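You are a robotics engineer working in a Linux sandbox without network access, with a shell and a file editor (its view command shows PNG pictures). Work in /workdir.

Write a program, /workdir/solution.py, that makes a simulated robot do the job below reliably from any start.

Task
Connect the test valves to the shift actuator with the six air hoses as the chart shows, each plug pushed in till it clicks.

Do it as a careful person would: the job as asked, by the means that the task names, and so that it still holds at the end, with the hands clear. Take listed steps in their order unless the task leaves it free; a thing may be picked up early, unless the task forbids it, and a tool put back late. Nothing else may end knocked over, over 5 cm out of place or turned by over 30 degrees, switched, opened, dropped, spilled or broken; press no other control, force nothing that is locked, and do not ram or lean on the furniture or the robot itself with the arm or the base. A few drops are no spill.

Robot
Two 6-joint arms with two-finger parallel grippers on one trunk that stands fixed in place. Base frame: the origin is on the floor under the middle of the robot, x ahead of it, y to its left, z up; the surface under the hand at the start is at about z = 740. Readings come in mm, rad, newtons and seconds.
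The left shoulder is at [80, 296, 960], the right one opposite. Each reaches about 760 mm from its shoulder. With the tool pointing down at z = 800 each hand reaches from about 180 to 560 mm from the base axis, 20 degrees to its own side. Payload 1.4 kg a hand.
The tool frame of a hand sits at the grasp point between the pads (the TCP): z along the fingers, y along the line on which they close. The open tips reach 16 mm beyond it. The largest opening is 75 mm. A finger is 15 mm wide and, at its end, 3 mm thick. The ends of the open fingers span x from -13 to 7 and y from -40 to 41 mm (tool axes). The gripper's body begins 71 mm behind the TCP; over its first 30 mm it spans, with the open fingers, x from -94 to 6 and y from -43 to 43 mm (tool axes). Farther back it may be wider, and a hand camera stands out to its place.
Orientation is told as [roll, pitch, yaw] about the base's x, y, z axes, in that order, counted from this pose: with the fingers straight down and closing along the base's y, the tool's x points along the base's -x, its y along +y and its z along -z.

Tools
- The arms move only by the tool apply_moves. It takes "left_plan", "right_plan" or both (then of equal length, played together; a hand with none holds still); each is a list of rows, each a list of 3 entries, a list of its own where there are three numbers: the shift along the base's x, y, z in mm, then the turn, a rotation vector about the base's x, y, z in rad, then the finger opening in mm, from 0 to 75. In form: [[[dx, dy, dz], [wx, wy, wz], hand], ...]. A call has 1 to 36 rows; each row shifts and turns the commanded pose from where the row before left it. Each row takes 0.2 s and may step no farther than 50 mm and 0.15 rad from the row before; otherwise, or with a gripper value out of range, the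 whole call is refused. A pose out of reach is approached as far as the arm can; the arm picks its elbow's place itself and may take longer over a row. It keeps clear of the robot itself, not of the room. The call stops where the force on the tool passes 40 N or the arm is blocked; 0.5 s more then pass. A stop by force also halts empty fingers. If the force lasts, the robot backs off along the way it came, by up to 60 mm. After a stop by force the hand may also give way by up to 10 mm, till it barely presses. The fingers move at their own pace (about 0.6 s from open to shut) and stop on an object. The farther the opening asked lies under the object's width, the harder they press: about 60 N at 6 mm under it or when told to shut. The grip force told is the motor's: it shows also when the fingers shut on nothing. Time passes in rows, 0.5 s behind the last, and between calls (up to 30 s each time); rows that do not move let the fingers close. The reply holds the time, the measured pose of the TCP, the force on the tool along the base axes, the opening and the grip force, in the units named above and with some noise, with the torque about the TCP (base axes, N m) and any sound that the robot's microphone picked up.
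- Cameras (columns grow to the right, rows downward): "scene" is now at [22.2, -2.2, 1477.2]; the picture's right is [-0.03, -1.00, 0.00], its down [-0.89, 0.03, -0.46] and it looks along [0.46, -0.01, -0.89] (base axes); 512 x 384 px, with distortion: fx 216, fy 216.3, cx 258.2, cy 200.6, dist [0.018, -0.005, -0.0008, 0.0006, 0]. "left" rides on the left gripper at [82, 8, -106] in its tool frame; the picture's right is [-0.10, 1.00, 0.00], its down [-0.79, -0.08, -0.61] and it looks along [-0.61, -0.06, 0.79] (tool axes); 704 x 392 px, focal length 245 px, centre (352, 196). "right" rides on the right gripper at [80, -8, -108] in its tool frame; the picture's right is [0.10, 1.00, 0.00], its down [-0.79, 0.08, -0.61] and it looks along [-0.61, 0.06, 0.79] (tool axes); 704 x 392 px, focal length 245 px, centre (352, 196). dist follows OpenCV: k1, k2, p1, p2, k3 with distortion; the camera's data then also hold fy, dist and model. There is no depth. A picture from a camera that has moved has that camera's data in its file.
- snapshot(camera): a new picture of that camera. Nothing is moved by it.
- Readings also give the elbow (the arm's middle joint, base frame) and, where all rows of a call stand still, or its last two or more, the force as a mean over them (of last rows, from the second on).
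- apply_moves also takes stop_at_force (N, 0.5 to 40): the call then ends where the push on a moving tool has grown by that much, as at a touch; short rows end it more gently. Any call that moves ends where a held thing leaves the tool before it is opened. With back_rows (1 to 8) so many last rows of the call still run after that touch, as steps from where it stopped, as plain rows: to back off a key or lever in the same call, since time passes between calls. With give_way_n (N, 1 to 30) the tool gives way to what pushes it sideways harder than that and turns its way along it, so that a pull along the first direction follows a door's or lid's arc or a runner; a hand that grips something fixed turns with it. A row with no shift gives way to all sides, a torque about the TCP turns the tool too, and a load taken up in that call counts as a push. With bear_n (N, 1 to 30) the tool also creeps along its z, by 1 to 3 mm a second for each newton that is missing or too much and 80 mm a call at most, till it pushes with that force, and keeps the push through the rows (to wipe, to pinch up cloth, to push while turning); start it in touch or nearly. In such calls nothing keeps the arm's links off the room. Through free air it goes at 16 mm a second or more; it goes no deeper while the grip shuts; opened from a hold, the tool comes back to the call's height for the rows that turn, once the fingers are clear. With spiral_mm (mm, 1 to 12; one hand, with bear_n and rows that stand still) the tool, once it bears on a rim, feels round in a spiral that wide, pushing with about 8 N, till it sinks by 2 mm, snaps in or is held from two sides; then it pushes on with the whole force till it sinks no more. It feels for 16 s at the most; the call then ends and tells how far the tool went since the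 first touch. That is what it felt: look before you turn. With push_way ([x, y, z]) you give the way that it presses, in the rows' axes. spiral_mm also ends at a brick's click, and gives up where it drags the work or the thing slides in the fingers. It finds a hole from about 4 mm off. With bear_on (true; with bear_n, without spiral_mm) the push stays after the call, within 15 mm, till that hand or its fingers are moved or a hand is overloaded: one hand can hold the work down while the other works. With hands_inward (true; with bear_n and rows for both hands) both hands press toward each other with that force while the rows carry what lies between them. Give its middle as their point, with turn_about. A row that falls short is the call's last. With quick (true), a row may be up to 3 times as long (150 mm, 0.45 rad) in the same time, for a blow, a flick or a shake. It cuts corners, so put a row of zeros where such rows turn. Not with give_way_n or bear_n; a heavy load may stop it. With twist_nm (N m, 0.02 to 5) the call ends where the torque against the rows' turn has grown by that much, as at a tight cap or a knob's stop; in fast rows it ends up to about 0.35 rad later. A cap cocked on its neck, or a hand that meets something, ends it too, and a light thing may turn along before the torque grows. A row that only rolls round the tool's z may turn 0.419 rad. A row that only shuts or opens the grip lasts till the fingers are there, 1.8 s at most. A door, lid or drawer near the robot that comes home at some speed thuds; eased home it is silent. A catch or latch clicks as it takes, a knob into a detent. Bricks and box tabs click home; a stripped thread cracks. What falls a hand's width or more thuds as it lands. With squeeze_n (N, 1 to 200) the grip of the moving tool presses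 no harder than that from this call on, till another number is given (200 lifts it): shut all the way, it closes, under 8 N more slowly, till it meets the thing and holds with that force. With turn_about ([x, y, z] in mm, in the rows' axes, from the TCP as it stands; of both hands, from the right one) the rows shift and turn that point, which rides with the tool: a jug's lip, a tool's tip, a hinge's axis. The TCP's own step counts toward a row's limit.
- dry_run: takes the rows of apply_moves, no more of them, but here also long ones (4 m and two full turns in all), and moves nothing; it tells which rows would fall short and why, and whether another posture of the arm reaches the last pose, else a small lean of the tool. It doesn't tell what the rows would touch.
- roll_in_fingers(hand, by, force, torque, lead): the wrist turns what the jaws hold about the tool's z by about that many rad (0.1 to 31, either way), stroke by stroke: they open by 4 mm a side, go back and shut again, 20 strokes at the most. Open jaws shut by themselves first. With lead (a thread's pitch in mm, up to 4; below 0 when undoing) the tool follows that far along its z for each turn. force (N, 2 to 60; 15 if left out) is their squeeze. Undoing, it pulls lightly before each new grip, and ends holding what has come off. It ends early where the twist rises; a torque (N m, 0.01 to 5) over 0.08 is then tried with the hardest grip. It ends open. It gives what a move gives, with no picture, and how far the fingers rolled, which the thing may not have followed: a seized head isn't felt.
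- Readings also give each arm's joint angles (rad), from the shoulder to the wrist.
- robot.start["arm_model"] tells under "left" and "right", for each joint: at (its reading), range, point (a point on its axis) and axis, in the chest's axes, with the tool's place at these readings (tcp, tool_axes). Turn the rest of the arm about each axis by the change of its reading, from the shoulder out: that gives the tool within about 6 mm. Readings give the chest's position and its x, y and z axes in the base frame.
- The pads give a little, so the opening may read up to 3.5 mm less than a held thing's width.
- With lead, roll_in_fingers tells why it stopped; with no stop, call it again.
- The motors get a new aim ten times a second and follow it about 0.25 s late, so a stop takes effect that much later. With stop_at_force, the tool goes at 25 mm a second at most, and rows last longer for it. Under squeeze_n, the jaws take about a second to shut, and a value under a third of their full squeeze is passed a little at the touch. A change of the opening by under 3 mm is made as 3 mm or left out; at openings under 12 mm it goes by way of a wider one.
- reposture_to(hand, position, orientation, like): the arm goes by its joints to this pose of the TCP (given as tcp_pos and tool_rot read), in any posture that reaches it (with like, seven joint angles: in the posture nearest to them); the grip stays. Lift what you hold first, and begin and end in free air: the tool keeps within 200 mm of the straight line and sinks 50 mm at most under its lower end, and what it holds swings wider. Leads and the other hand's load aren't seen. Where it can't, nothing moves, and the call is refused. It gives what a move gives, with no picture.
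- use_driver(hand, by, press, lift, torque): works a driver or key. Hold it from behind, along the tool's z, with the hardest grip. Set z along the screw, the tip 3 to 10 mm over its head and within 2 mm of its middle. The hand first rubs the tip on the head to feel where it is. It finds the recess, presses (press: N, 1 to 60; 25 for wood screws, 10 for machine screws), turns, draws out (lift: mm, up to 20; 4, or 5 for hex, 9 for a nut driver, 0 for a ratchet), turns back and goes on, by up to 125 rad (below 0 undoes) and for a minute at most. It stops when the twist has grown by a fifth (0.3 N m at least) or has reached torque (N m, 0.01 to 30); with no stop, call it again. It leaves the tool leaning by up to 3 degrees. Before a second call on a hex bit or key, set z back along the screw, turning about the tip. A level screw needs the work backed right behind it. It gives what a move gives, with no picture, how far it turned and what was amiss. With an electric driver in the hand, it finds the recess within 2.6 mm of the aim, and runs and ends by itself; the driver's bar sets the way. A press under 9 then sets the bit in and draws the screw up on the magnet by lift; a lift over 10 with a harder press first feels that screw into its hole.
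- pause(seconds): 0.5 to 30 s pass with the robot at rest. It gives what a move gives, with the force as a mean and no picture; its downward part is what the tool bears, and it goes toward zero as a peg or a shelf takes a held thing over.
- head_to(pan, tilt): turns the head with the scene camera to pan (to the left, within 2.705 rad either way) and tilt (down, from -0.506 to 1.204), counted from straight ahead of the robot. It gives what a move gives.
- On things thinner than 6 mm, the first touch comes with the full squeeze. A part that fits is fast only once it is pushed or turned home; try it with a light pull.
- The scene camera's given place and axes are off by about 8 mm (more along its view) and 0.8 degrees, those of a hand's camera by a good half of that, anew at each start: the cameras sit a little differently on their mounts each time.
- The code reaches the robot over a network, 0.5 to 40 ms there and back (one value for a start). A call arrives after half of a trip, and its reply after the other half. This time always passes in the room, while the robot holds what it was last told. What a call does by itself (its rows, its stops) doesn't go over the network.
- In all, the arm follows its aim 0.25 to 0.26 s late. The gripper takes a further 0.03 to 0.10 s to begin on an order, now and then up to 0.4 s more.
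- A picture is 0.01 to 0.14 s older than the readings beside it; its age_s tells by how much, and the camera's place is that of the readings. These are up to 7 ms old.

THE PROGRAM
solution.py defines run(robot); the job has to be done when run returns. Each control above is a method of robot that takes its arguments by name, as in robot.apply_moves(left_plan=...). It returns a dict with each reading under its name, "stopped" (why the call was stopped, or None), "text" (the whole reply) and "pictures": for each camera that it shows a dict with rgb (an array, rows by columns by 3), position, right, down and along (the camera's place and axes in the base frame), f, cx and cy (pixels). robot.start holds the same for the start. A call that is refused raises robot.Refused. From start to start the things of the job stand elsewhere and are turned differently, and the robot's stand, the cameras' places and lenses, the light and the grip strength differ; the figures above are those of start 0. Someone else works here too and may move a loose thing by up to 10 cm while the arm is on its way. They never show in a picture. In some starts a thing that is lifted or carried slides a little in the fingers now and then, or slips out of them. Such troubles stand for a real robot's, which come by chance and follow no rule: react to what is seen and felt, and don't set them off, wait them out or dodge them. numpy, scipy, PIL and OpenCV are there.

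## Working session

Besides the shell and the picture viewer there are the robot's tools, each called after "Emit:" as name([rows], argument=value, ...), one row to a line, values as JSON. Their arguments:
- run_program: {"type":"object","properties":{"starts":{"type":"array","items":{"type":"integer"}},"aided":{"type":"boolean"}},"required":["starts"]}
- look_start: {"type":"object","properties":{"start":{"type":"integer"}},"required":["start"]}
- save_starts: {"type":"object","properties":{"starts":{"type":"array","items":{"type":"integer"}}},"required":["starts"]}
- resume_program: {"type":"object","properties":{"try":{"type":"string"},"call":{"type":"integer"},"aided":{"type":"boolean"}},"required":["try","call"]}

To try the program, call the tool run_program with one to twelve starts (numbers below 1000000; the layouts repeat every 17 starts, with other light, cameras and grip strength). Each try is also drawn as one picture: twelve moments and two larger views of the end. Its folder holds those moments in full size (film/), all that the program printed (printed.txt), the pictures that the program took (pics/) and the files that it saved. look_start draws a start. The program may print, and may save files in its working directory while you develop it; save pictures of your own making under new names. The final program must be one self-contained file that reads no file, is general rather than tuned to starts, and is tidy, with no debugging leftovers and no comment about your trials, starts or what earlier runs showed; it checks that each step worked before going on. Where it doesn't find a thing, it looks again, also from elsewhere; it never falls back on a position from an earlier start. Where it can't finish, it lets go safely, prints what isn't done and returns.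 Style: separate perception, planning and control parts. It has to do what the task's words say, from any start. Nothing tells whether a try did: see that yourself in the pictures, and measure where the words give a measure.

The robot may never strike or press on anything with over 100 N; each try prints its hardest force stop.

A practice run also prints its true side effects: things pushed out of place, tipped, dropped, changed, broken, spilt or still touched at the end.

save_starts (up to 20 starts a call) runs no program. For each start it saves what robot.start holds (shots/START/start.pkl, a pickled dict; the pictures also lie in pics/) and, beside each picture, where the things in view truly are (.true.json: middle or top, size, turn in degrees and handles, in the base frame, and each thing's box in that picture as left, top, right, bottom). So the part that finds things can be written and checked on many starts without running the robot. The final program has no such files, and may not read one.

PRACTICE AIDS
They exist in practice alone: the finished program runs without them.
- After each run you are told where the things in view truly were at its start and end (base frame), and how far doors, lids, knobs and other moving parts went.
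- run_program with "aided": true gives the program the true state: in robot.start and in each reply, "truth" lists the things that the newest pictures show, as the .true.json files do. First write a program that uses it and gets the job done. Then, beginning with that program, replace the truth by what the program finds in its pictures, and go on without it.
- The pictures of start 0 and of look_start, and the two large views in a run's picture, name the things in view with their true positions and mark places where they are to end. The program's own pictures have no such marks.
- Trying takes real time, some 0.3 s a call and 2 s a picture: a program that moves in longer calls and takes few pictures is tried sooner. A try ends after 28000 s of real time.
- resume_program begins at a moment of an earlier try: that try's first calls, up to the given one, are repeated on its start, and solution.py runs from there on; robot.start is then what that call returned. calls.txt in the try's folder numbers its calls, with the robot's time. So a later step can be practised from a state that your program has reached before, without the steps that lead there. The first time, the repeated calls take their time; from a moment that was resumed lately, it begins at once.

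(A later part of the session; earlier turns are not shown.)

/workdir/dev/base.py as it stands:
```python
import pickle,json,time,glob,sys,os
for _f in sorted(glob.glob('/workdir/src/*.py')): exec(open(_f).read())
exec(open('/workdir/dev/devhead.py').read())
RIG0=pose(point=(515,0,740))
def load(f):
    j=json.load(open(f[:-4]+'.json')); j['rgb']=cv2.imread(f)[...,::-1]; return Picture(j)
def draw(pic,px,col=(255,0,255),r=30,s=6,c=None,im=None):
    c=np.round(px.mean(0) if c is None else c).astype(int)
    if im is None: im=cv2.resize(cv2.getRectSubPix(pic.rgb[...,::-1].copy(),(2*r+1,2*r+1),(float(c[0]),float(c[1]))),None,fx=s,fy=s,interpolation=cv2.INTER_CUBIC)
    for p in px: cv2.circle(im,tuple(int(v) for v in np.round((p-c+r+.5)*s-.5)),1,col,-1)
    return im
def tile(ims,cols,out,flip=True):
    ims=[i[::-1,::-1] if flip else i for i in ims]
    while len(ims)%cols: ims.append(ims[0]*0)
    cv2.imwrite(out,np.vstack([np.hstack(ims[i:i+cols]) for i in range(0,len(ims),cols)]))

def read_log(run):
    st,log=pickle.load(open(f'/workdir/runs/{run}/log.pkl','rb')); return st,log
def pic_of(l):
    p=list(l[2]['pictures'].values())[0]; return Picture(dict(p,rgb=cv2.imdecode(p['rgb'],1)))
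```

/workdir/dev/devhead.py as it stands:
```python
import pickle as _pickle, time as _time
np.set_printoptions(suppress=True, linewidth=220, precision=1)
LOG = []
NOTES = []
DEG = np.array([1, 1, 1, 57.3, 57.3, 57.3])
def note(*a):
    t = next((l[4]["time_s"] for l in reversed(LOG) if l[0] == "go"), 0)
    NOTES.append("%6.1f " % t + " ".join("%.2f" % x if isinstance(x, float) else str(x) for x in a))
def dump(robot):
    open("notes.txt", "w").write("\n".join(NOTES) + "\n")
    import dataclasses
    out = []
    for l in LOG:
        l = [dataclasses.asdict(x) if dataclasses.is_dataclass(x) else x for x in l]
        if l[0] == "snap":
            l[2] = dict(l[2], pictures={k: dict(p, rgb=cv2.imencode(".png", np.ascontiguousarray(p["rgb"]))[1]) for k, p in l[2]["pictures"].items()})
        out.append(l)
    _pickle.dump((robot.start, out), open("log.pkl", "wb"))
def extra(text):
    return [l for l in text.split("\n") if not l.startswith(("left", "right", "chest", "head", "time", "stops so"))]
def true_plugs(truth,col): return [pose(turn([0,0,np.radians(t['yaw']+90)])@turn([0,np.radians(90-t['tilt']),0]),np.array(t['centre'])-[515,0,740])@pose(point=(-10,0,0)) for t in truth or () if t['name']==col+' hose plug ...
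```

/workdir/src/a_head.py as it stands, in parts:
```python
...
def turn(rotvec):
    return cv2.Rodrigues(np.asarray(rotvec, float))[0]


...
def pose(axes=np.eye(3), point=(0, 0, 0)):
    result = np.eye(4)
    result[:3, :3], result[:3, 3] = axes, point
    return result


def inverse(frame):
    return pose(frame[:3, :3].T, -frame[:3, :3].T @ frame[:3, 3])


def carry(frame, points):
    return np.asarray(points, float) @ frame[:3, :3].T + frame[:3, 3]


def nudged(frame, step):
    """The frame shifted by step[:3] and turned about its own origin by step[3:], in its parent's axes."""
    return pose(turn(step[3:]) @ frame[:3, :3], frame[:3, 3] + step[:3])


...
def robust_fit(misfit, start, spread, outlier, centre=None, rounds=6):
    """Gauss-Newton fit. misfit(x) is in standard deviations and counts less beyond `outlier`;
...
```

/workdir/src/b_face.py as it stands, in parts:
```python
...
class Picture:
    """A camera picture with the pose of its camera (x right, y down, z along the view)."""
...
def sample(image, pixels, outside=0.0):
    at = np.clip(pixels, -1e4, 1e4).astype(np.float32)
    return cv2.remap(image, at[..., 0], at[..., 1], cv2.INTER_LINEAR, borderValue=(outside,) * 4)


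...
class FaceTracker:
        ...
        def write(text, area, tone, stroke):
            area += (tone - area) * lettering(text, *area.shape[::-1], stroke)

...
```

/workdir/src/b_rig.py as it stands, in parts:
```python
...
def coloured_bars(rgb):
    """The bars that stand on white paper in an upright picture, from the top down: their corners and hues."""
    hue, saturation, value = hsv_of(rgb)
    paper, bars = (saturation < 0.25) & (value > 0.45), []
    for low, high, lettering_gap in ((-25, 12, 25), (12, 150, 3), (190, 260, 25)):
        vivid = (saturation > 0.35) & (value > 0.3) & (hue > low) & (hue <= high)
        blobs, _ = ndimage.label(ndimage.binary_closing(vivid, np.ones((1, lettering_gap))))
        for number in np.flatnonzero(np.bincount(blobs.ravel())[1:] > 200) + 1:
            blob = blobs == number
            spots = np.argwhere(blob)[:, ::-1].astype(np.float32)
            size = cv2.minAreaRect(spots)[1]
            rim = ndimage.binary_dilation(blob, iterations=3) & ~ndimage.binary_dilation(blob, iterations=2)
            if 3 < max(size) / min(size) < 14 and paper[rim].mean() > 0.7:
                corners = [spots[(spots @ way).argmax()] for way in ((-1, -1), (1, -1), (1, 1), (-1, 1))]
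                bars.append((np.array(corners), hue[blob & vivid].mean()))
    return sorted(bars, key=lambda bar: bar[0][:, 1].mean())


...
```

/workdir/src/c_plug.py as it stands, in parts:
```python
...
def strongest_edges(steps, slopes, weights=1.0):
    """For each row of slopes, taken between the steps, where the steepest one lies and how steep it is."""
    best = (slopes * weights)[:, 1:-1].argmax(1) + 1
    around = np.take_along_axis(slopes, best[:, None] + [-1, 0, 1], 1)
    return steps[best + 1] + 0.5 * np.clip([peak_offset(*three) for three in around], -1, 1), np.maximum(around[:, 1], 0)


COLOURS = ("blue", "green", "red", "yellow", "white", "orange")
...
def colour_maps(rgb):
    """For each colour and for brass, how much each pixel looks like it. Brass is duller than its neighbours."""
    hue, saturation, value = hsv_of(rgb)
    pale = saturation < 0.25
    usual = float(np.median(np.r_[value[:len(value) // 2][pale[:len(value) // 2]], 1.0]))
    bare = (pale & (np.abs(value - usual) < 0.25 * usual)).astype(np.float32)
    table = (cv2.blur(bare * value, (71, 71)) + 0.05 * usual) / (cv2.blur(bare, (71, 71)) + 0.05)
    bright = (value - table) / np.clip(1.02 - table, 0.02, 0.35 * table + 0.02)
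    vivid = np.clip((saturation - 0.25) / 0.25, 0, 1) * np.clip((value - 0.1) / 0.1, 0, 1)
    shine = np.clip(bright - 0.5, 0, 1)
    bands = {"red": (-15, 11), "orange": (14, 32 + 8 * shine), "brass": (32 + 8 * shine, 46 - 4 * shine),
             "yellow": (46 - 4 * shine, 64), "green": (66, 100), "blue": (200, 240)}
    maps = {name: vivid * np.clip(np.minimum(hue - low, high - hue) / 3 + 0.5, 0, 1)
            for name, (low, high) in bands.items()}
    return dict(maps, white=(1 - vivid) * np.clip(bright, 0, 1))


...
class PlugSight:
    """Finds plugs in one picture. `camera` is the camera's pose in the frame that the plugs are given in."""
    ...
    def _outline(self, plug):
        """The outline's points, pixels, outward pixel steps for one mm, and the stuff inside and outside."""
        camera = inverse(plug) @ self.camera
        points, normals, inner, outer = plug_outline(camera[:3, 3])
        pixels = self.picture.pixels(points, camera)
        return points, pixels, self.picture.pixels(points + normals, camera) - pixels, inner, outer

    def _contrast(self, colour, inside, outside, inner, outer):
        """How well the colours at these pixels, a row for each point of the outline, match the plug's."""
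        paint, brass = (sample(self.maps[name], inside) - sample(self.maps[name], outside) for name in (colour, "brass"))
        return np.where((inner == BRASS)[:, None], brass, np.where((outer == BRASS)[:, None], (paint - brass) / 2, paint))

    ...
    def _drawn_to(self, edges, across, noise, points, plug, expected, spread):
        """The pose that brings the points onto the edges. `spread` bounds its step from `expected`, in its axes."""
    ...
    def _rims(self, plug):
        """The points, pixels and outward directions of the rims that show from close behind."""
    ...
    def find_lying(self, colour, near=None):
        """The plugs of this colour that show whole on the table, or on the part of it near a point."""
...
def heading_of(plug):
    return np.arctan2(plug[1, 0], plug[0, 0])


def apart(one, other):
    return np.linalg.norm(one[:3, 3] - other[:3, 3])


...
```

View /workdir/v/m.png

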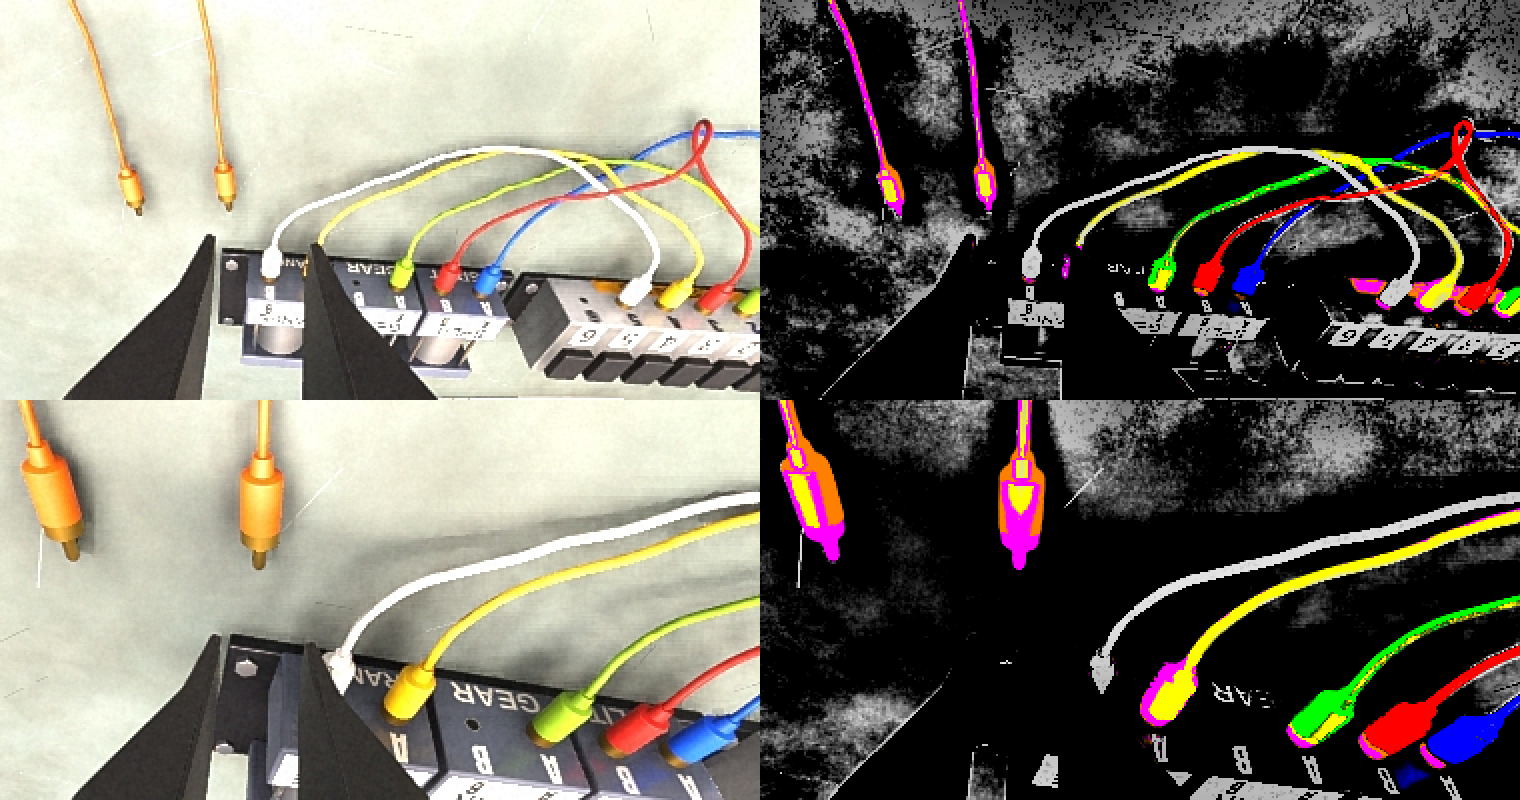

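```bash
cd /workdir && python - <<'E'
s=open('src/c_plug.py').read()
s=s.replace('''    shine = np.clip(bright - 0.5, 0, 1)
    bands = {"red": (-15, 11), "orange": (14, 32 + 8 * shine), "brass"''','''    glare = np.clip((value - 0.93) / 0.05, 0, 1)
    shine = np.clip(bright - 0.5, glare, 1)
    bleached = glare * np.clip((140 - rgb[..., 1] + rgb[..., 2]) / 20, 0, 1)
    bands = {"red": (-15, 11), "orange": (14, 32 + 8 * shine + 22 * bleached), "brass"''')
open('src/c_plug.py','w').write(s)
s=open('src/b_rig.py').read()
s=s.replace("paper[rim].mean() > 0.7:","paper[rim].mean() > 0.8:").replace("[1:] > 200)","[1:] > 300)")
open('src/b_rig.py','w').write(s)
E
python dev/t42.py 2>&1 | grep -v margins
cat > dev/mkset.py <<'E'
# index of close pictures with truth: (run, index, kind, colour, true pose)
exec(open('/workdir/dev/base.py').read())
out=[]
for f in sorted(glob.glob('/workdir/runs/0*/log.pkl')):
    run=f.split('/')[-2]
    if run<'015': continue
    try: st,log=read_log(run)
    except Exception as e: continue
    width={'left':75,'right':75}; step=None
    for i,l in enumerate(log):
        if l[0]=='go': width[l[1]]=l[4][l[1]+'_gripper_width']
        if l[0]=='step': step=l
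        if l[0]=='snap' and l[2].get('truth'):
            cam=l[6]; 
            for col in COLOURS[:5]:
                for t in true_plugs(l[2]['truth'],col):
                    p=carry(inverse(cam),t[:3,3]); d=np.linalg.norm(p); tool=cam@inverse(l[7])
                    if 12<width[l[1]]<17: kind='held' if apart(tool,t)<28 else None
                    elif t[2,3]>25: kind=None
                    elif d<172: kind='near' if abs(p[0]/p[2])<.2 and abs(p[1]/p[2])<.35 else None
                    elif d<270: kind='hover' if abs(p[0]/p[2])<.6 and -.7<p[1]/p[2]<-.1 else None
                    else: kind='far' if abs(t[2,0])>.06 and abs(p[0]/p[2])<1.3 and -.75<p[1]/p[2]<.2 else None
                    if kind: out.append(dict(run=run,i=i,kind=kind,colour=col,true=t,cam=cam,mount=l[7],pic=list(l[2]['pictures'].values())[0]))
pickle.dump(out,open('/workdir/dev/set.pkl','wb'))
for k in ('held','near','hover','far'):
    a=[o for o in out if o['kind']==k]; print(k,len(a),sum(abs(o['true'][2,0])>.08 for o in a))
E
python dev/mkset.py 2>&1 | tail; ls -la dev/set.pkl; free -m | head -2
```

```text
0 5 True [0.02 0.15 0.1  0.37 0.62 0.  ] 0.4 s
1 6 False [] 0.2 s
2 5 True [0.03 0.02 0.05 0.11 0.7  0.  ] 0.4 s
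3 5 True [ 0.1  -0.1  -0.17  0.08  0.61  0.08] 0.4 s
4 5 True [0.09 0.01 0.11 0.41 0.56 0.  ] 0.4 s
5 5 True [ 0.13 -0.07  0.03  0.05  0.66  0.  ] 0.4 s
6 5 True [ 0.09 -0.04  0.11  0.43  0.66  0.  ] 0.4 s
7 5 True [ 0.1  -0.04  0.01  0.44  0.66  0.  ] 0.4 s
8 5 True [0.05 0.03 0.13 0.41 0.56 0.  ] 0.4 s
9 5 True [ 0.11  0.01 -0.2   0.42  0.69  0.26] 0.4 s
10 5 True [ 0.09 -0.14 -0.02  0.38  0.57  0.18] 0.4 s
11 5 True [ 0.17 -0.04  0.02  0.2   0.68  0.  ] 0.4 s
held 1214 38
near 222 14
hover 1153 14
far 149 120
-rw-r--r-- 1 agent agent 871207926 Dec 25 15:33 dev/set.pkl
               total        used        free      shared  buff/cache   available
Mem:            3984         339        1860          13        2025        3645
```

```bash
cd /workdir && python - <<'E'
s=open('src/b_rig.py').read()
s=s.replace('''    return sorted(bars, key=lambda bar: bar[0][:, 1].mean())
''','''    middle = np.median([corners[:, 0].mean() for corners, _ in bars] or 0)
    return sorted((bar for bar in bars if bar[0][0, 0] < middle < bar[0][1, 0]), key=lambda bar: bar[0][:, 1].mean())
''')
open('src/b_rig.py','w').write(s)
s=open('dev/mkset.py').read()
s=s.replace("if kind: out","if kind and (abs(t[2,0])>.06 or random.random()<dict(held=.15,near=.7,hover=.14,far=1)[kind]): out").replace("pic=list(l[2]['pictures'].values())[0]))","pic=list(l[2]['pictures'].values())[0]))")
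open('dev/mkset.py','w').write(s)
E
python dev/t42.py 2>&1 | grep -c True; python dev/mkset.py 2>&1 | tail; ls -la dev/set.pkl; df -h /workdir | tail -1; du -sh runs
```

```text
12
held 240 38
near 164 14
hover 189 14
far 149 120
-rw-r--r-- 1 agent agent 286647528 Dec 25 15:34 dev/set.pkl
/dev/vda        252G  6.3G   75G   8% /
4.2G	runs
```

```bash
cd /workdir && cat > dev/t45.py <<'E'
exec(open('/workdir/dev/base.py').read())
D=pickle.load(open('/workdir/dev/set.pkl','rb'))
def P(o): p=o['pic']; return Picture(dict(p,rgb=cv2.imdecode(p['rgb'],1)))
def tilt_of(p): return -np.arcsin(p[2,0])
def resting(x,y,heading,tilt=0.0,lift=0.0):
    return pose(turn([0,0,heading])@turn([0,tilt,0]),[x,y,PLUG_RADIUS+max(17*tilt,-10*tilt)+lift])
def fit(self,colour,plug,tilt,stilt):
    eye=self.camera[:3,3]; ray=plug[:3,3]-eye
    z=resting(0,0,0,tilt)[2,3]; p=eye+ray*(z-eye[2])/min(ray[2],-1)
    centre=v=np.array([p[0],p[1],heading_of(plug),tilt,0])
    for search in (3.0,2.0,1.5):
        plug=resting(*v)
        points,pixels,out,inner,outer=self._outline(plug)
        across=out/np.linalg.norm(out,axis=1,keepdims=True)
        steps=np.arange(-search-1,search+1.1,0.5)
        spots=pixels[:,None]+steps[:,None]*across[:,None]
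        shades=sample(self.rgb,spots)
        fitting=self._contrast(colour,spots-1.5*across[:,None],spots+1.5*across[:,None],inner,outer)
        offsets,slopes=strongest_edges(steps,np.linalg.norm(shades[:,2:]-shades[:,:-2],axis=-1),0.3+np.maximum(fitting[:,1:-1],0))
        edges=pixels+offsets[:,None]*across; noise=(0.25+6/(slopes+0.1))*search/1.5
        mis=lambda v:((self.picture.pixels(carry(resting(*v),points),self.camera)-edges)*across).sum(1)/noise
        v,_=robust_fit(mis,v,[8,8,.3,stilt,.7],1.5,centre,4)
    plug=resting(*v)
    points,pixels,out,inner,outer=self._outline(plug)
    fine=np.mean([self._contrast(colour,(pixels-k*out)[:,None],(pixels+k*out)[:,None],inner,outer).mean() for k in (0.7,1.8)])
    return fine,plug
if __name__=='__main__':
  R=[]
  for o in D:
    if o['kind']!=sys.argv[1]: continue
    s=PlugSight(P(o),o['cam']); t=o['true']
    f=[x for x in s.find_lying(o['colour'],t[:3,3]) if apart(x.plug,t)<20]
    if not f: R.append([tilt_of(t)*57.3]+[np.nan]*8); continue
    r=[fit(s,o['colour'],f[0].plug,a,b) for a,b in ((0,.01),(0,.1),(.2,.1),(.35,.1))]
    R.append([tilt_of(t)*57.3]+[v for sc,p in r for v in (sc*100,tilt_of(p)*57.3)])
    if abs(R[-1][0])>4.5: print(o['run'],o['i'],o['colour'],np.array(R[-1]))
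  R=np.array(R); L=R[(np.abs(R[:,0])<2)]; print('level',len(L),'missed',np.isnan(L[:,1]).sum(), 'tilted missed',R[np.isnan(R[:,1]),0]); L=L[~np.isnan(L[:,1])]
  L[:,3::2]-=L[:,1:2]
  for p in (1,5,50,95,99): print(p,np.percentile(L,p,axis=0))
E
python dev/t45.py hover 2>&1 | tail -30
```

```text
015_start10 308 yellow [ 6.  71.9  1.4 75.1  8.9 75.   9.8 55.7 21.7]
015_start10 398 yellow [14.  69.5  0.8 76.8 18.  76.5 19.6 75.8 20.2]
015_start10 409 yellow [14.  69.2  0.8 71.5 18.6 70.9 19.7 70.7 20.7]
015_start2 295 blue [17.  49.6  0.7 61.9 17.3 63.  25.7 63.1 26. ]
015_start4 226 white [11.  48.1  1.5 50.4 10.2 50.1 11.  50.1 11.4]
015_start4 257 white [ 9.  54.1  1.5 56.7 10.1 56.3 10.9 56.2 11. ]
016_start0 160 yellow [-5.  65.8 -0.2 65.6 -1.7 66.7  3.  63.8  8.8]
016_start0 163 yellow [-5.  46.3 -0.7 45.1 -1.9 46.1  1.  47.2  8.3]
020_start0 478 red [-8.  71.9 -0.5 72.1 -6.7 69.   4.3 64.7  8.1]
020_start0 518 red [ 7.  80.4  0.6 79.7  9.4 79.4 12.1 81.5 13.1]
022_start0 476 green [24.  44.3  0.1 53.9  9.2 69.  25.5 69.6 25.9]
024_start0 301 yellow [ 9.  61.1  1.4 65.   6.  66.6  8.5 72.9 17.6]
024_start0 304 yellow [ 9.  57.6  0.7 66.4  7.2 70.5 10.4 41.8 13.8]
level 173 missed 2 tilted missed [-0. -0. 11.]
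1 [ -0.   45.9  -0.1  -4.1  -0.6  -4.8   0.6 -23.5   2. ]
5 [ -0.   53.3   0.   -2.2   0.2  -3.9   1.6 -15.8   3.8]
50 [ 0.  73.7  0.4  0.1  4.1 -0.4  5.8 -1.2  8.5]
95 [-0.  83.9  1.2  4.5  7.9  5.2 11.   4.8 13.7]
99 [ 0.3 88.3  1.5  6.   9.3  7.5 11.8 10.3 20.4]
```

```bash
cd /workdir && cat > dev/t46.py <<'E'
exec(open('/workdir/dev/t45.py').read().split("if __name__")[0])
def close(self,colour,expected,reach,tilts):
    brass,paint=(np.maximum(self.rgb@np.float32(TINTS[name]),0) for name in ("brass",colour))
    def tint(spots): return np.where(CLOSE_RIMS[:,:1]>15,sample(brass,spots),sample(paint,spots))
    shifts=np.stack(np.meshgrid(*(np.arange(-r,r+1.0) for r in reach)),-1).reshape(-1,2); best=[]
    for tilt in tilts:
        e=expected@pose(turn([0,tilt,0]))
        _,pixels,out=self._rims(e)
        inside,outside=(tint((pixels+k*out)[:,None]+shifts) for k in (-1.5,1.5))
        scores=np.clip((inside-outside)/(inside+outside+20)/0.4,-1,1).mean(0)+0.5*np.clip((inside-outside)/150,-1,1).mean(0)
        shift=shifts[scores.argmax()]/self.picture.focal*carry(inverse(self.camera),expected[:3,3])[2]
        best.append((scores.max(),tilt,nudged(e,np.r_[self.camera[:3,:2]@shift,0,0,0]),e))
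    score,tilt,plug,e=max(best,key=lambda b:b[0])
    for search in (2.0,1.5):
        points,pixels,out=self._rims(plug)
        steps=np.arange(-search-1,search+1.1,0.5)
        tints=tint(pixels[:,None]+steps[:,None]*out[:,None])
        offsets,slopes=strongest_edges(steps,tints[:,:-2]-tints[:,2:])
        plug=self._drawn_to(pixels+offsets[:,None]*out,out,0.25+3/(slopes+0.1),points,plug,e,[0.1,4,4,0.001,0.1,0.02])
    return score,plug,tilt
if __name__=='__main__':
  R=[];ims=[]
  for o in D:
    if o['kind']!=sys.argv[1]: continue
    s=PlugSight(P(o),o['cam']); t=o['true']
    lev=pose(turn([0,0,heading_of(t)]),t[:3,3])
    sc,p,t0=close(s,o['colour'],lev,(6,12),np.arange(-.24,.33,.08))
    R.append([tilt_of(t)*57.3,(tilt_of(p)-tilt_of(t))*57.3,sc,COLOURS.index(o['colour'])])
    if abs(R[-1][1])>5 or abs(R[-1][0])>4.5:
        print(o['run'],o['i'],o['colour'],np.array(R[-1][:3]),round(t0*57.3))
        im=draw(s.picture,s._rims(p)[1],s=4,r=32)[::-1,::-1].copy(); cv2.putText(im,'%s %d t%.0f e%.0f'%(o['run'],o['i'],R[-1][0],R[-1][1]),(2,14),0,.45,(0,255,255),1); ims.append(im)
  R=np.array(R)
  for c in range(5): print(COLOURS[c],(R[:,3]==c).sum(),np.percentile(R[R[:,3]==c,1],[2,10,50,90,98]))
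  tile(ims[:24],6,'/workdir/v/m.png',False)
E
python dev/t46.py held 2>&1 | tail -60
```

```text
015_start0 28 blue [-5.   1.7  1.3] -5
015_start0 282 white [-7.   0.5  1.1] -5
015_start0 495 green [-10.    3.4   0.9] -9
015_start10 165 white [-6.   1.5  1.2] -5
015_start10 338 yellow [5.  1.  0.8] 0
015_start10 340 yellow [15.   1.2  0.7] 9
015_start10 342 yellow [14.   8.6  0.7] 18
015_start10 344 yellow [11.  -1.7  0.7] 5
015_start10 346 yellow [12.  -0.   0.8] 9
015_start10 348 yellow [13.   4.1  0.7] 9
015_start10 350 yellow [10.  15.8  0.6] 18
015_start10 352 yellow [8.  0.8 0.8] 5
015_start10 354 yellow [9.  1.2 0.8] 5
015_start10 356 yellow [8.  2.8 0.8] 9
015_start10 364 yellow [6.  7.1 0.9] 9
015_start10 417 yellow [ 7.  12.2  1. ] 18
015_start10 419 yellow [ 7.  10.9  0.9] 18
015_start10 421 yellow [13.  -0.9  1.1] 9
015_start10 423 yellow [18.   2.2  1.1] 18
015_start10 425 yellow [25.   2.6  1. ] 18
015_start10 427 yellow [23.   1.7  1.1] 18
015_start10 429 yellow [25.   1.9  1.1] 18
015_start10 431 yellow [27.   3.2  1. ] 18
015_start2 278 white [-6.   0.3  1.2] -5
016_start3 624 white [-5.  -0.9  0.8] -5
016_start4 469 white [15.   1.   1.1] 14
016_start4 493 white [5.  0.9 1.1] 5
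016_start4 500 white [5.  0.6 0.8] 5
016_start4 521 white [9.  0.4 1. ] 9
016_start4 541 white [  7.  -15.7   0.6] -14
016_start4 559 white [ 8.  12.6  0.5] 18
016_start4 561 white [14.   5.3  0.6] 18
016_start4 563 white [14.   5.7  0.6] 18
016_start4 565 white [9.  9.8 0.7] 18
016_start6 420 yellow [-5.   4.1  1.1] -5
016_start6 924 white [ 5.  -0.8  1.1] 0
016_start6 1002 white [6. 0. 1.] 5
016_start6 1033 white [ 6.  -0.5  1.1] 5
blue 27 [-0.2  0.2  1.2  2.   2.4]
green 29 [-0.8 -0.2  1.2  2.   2.8]
red 13 [1.  1.2 1.6 3.5 3.6]
yellow 83 [-0.4  0.8  2.1  4.1 11.4]
white 88 [-2.  -0.8  0.4  1.9  6.7]
```

View /workdir/v/m.png

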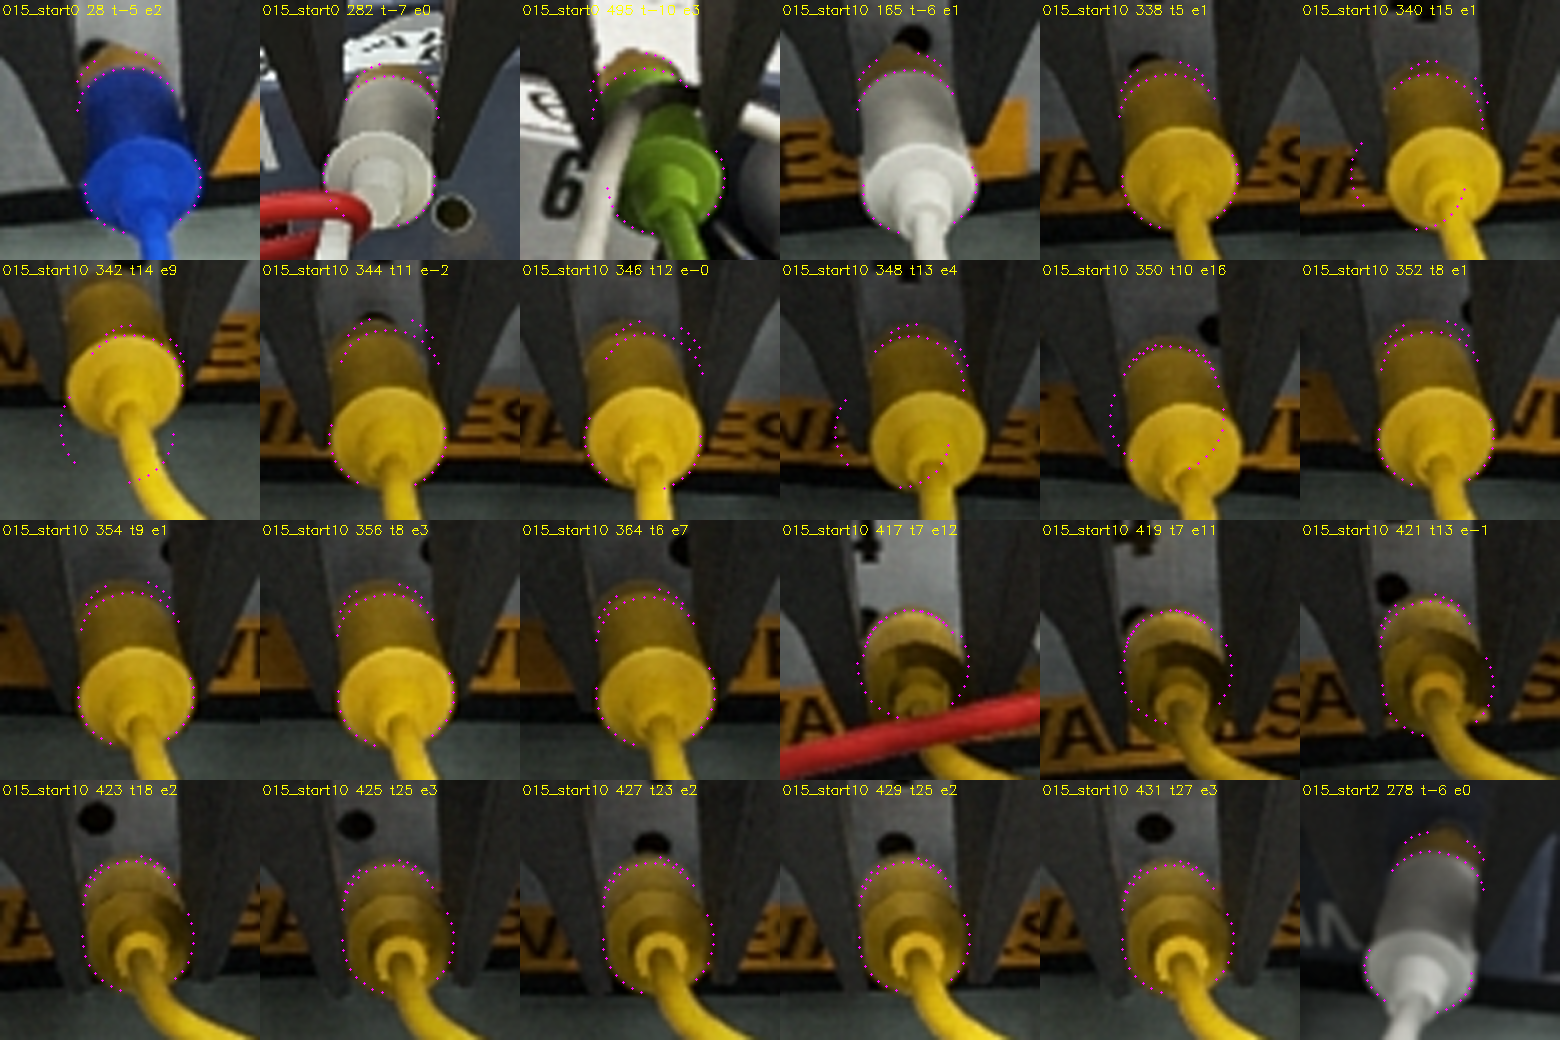

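```bash
cd /workdir && python dev/t46.py near 2>&1 | tail -42
```

```text
015_start0 436 yellow [-0.  12.9  1.2] 14
015_start0 438 yellow [-0.  22.2  1.1] 18
015_start10 274 yellow [-0.  18.1  1. ] 18
015_start10 310 yellow [6.  3.1 1.1] 9
015_start10 312 yellow [5.  3.  1.1] 9
015_start10 377 red [-0.   5.4  1.3] 5
015_start10 400 yellow [14.  -0.2  1.1] 9
015_start10 402 yellow [14.   1.1  1. ] 9
015_start10 411 yellow [14.  -0.8  1. ] 14
015_start10 413 yellow [14.  -2.   0.9] 14
015_start2 297 blue [17.   1.9  1. ] 14
015_start2 299 blue [10.   2.8  1.2] 5
015_start4 203 red [-0.   5.5  1.3] 5
015_start4 228 white [9.  2.7 1.4] 14
015_start4 230 white [10.   2.9  1.4] 14
015_start4 259 white [9.  1.3 1.4] 9
015_start4 261 white [9.  2.2 1.4] 9
016_start10 496 white [-0.   9.6  1.1] 14
020_start0 481 red [-8.  -0.5  1.1] -14
020_start0 521 red [7.  1.  1.3] 9
020_start5 212 green [-0.   5.1  1.1] 5
020_start5 548 red [-0.   9.9  0.8] 9
blue 30 [0.6 1.1 2.6 3.3 3.4]
green 41 [-1.7  2.2  2.8  3.6  4.3]
red 25 [-0.4  0.9  3.1  5.1  7.8]
yellow 36 [-1.2  1.2  3.4  4.7 19.3]
white 32 [0.5 1.  1.7 2.4 5.4]
```

View /workdir/v/m.png

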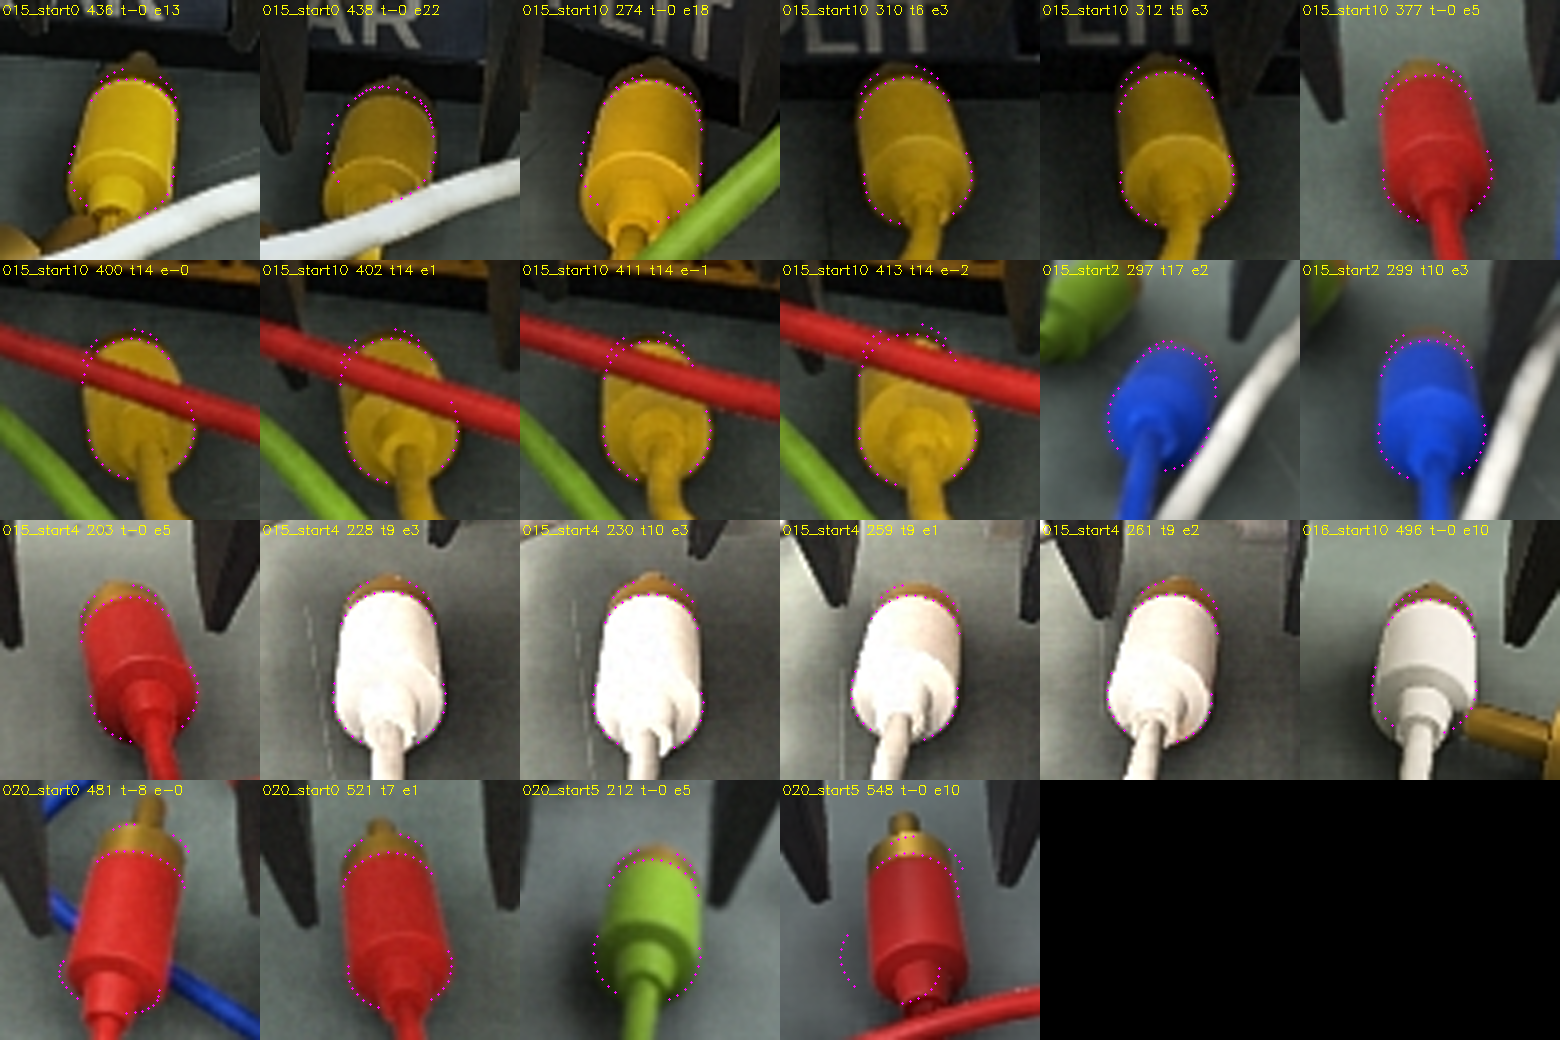

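```bash
cd /workdir && cat > dev/t47.py <<'E'
exec(open('/workdir/dev/t45.py').read().split("if __name__")[0])
X=[float(a) for a in sys.argv[2].split(',')]; SX=float(sys.argv[3]); ERR=float(sys.argv[4])
CLOSE_RIMS=np.array([(x,X[3],side*angle) for side in (-1,1) for x,arc in ((X[0],(0.45,1.0,4)),(X[1],(0.1,1.25,7)),(X[2],(1.3,2.6,8))) for angle in np.linspace(*arc)])
def close(self,colour,expected,reach,tilts):
    brass,paint=(np.maximum(self.rgb@np.float32(TINTS[name]),0) for name in ("brass",colour))
    def tint(spots): return np.where(CLOSE_RIMS[:,:1]>15,sample(brass,spots),sample(paint,spots))
    shifts=np.stack(np.meshgrid(*(np.arange(-r,r+1.0) for r in reach)),-1).reshape(-1,2); best=[]
    for tilt in tilts:
        e=expected@pose(turn([0,tilt,0]))
        _,pixels,out=self._rims(e)
        inside,outside=(tint((pixels+k*out)[:,None]+shifts) for k in (-1.5,1.5))
        scores=np.clip((inside-outside)/(inside+outside+20)/0.4,-1,1).mean(0)+0.5*np.clip((inside-outside)/150,-1,1).mean(0)
        shift=shifts[scores.argmax()]/self.picture.focal*carry(inverse(self.camera),expected[:3,3])[2]
        best.append((scores.max(),tilt,nudged(e,np.r_[self.camera[:3,:2]@shift,0,0,0]),e))
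    score,tilt,plug,e=max(best,key=lambda b:b[0])
    for search in (2.5,2.0,1.5):
        points,pixels,out=self._rims(plug)
        steps=np.arange(-search-1,search+1.1,0.5)
        tints=tint(pixels[:,None]+steps[:,None]*out[:,None])
        offsets,slopes=strongest_edges(steps,tints[:,:-2]-tints[:,2:])
        plug=self._drawn_to(pixels+offsets[:,None]*out,out,0.25+3/(slopes+0.1),points,plug,e,[SX,4,4,0.001,0.1,0.02])
    return score,plug,tilt
R=[]
for o in D:
    if o['kind']!=sys.argv[1] or o['run'] in('015_start10','016_start4'): continue
    s=PlugSight(P(o),o['cam']); t=o['true']
    lev=pose(turn([0,0,heading_of(t)]),t[:3,3])@pose(point=(ERR,0,0))
    sc,p,t0=close(s,o['colour'],lev,(6,12),np.arange(-.24,.33,.08))
    R.append([(tilt_of(p)-tilt_of(t))*57.3,(inverse(t)@p)[0,3],COLOURS.index(o['colour'])])
R=np.array(R); print(sys.argv[1:])
for c in range(5): print('  %7s'%COLOURS[c],(R[:,2]==c).sum(),'tilt',np.percentile(R[R[:,2]==c,0],[3,16,50,84,97]),'axial',np.percentile(R[R[:,2]==c,1],[3,16,50,84,97]))
E
python dev/t47.py held 16.7,10.5,-10,8 10 0 2>&1 | tail -6; python dev/t47.py held 16.7,10.5,-10,8 10 7 2>&1 | tail -6;  python dev/t47.py held 16.7,10.5,-10,8 0.1 7 2>&1 | tail -6
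```

```text
['held', '16.7,10.5,-10,8', '10', '0']
     blue 19 tilt [-4.4 -3.6 -0.8  0.5  1.2] axial [0.1 0.8 1.9 5.2 7.1]
    green 28 tilt [-1.1 -0.8  0.1  0.8  1.4] axial [-0.8  0.1  1.3  2.5  4.1]
      red 12 tilt [-1.2  0.3  1.2  2.2  3.7] axial [-0.6  0.   0.9  1.8  3.7]
   yellow 57 tilt [-2.5 -1.2  1.9  4.1  5. ] axial [-1.  -0.8  0.1  2.8  4. ]
    white 65 tilt [-3.8 -3.4 -0.8  1.3  2.8] axial [-2.2 -0.9  2.   4.4  4.8]
['held', '16.7,10.5,-10,8', '10', '7']
     blue 19 tilt [-5.  -3.9 -1.1  0.2  0.3] axial [1.  1.4 2.2 5.6 7.4]
    green 28 tilt [-2.1 -1.1 -0.3  0.6  1.1] axial [-0.2  0.5  1.5  3.4  5.5]
      red 12 tilt [-1.4 -0.1  1.   1.7  3.3] axial [-0.2  0.4  1.   2.   4. ]
   yellow 57 tilt [-3.3 -2.1  1.8  3.8  4.7] axial [-0.8 -0.5  0.6  3.9  5.2]
    white 65 tilt [-4.2 -3.7 -1.3  1.1  2.5] axial [-2.1 -0.6  2.5  4.8  5.2]
['held', '16.7,10.5,-10,8', '0.1', '7']
     blue 19 tilt [-7.6 -6.9 -5.9 -4.5 -3.6] axial [7.4 7.5 7.6 7.7 7.8]
    green 28 tilt [-7.3 -6.3 -4.5 -3.5 -2.9] axial [7.1 7.2 7.3 7.7 7.8]
      red 12 tilt [-5.9 -4.7 -3.6 -2.5 -1.9] axial [7.1 7.2 7.2 7.3 7.5]
   yellow 57 tilt [-7.1 -6.6 -3.6 -2.1 -0.5] axial [7.  7.1 7.2 7.4 7.6]
    white 65 tilt [-11.7  -7.6  -6.   -4.7  -3.2] axial [7.  7.2 7.4 7.6 8.3]
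```

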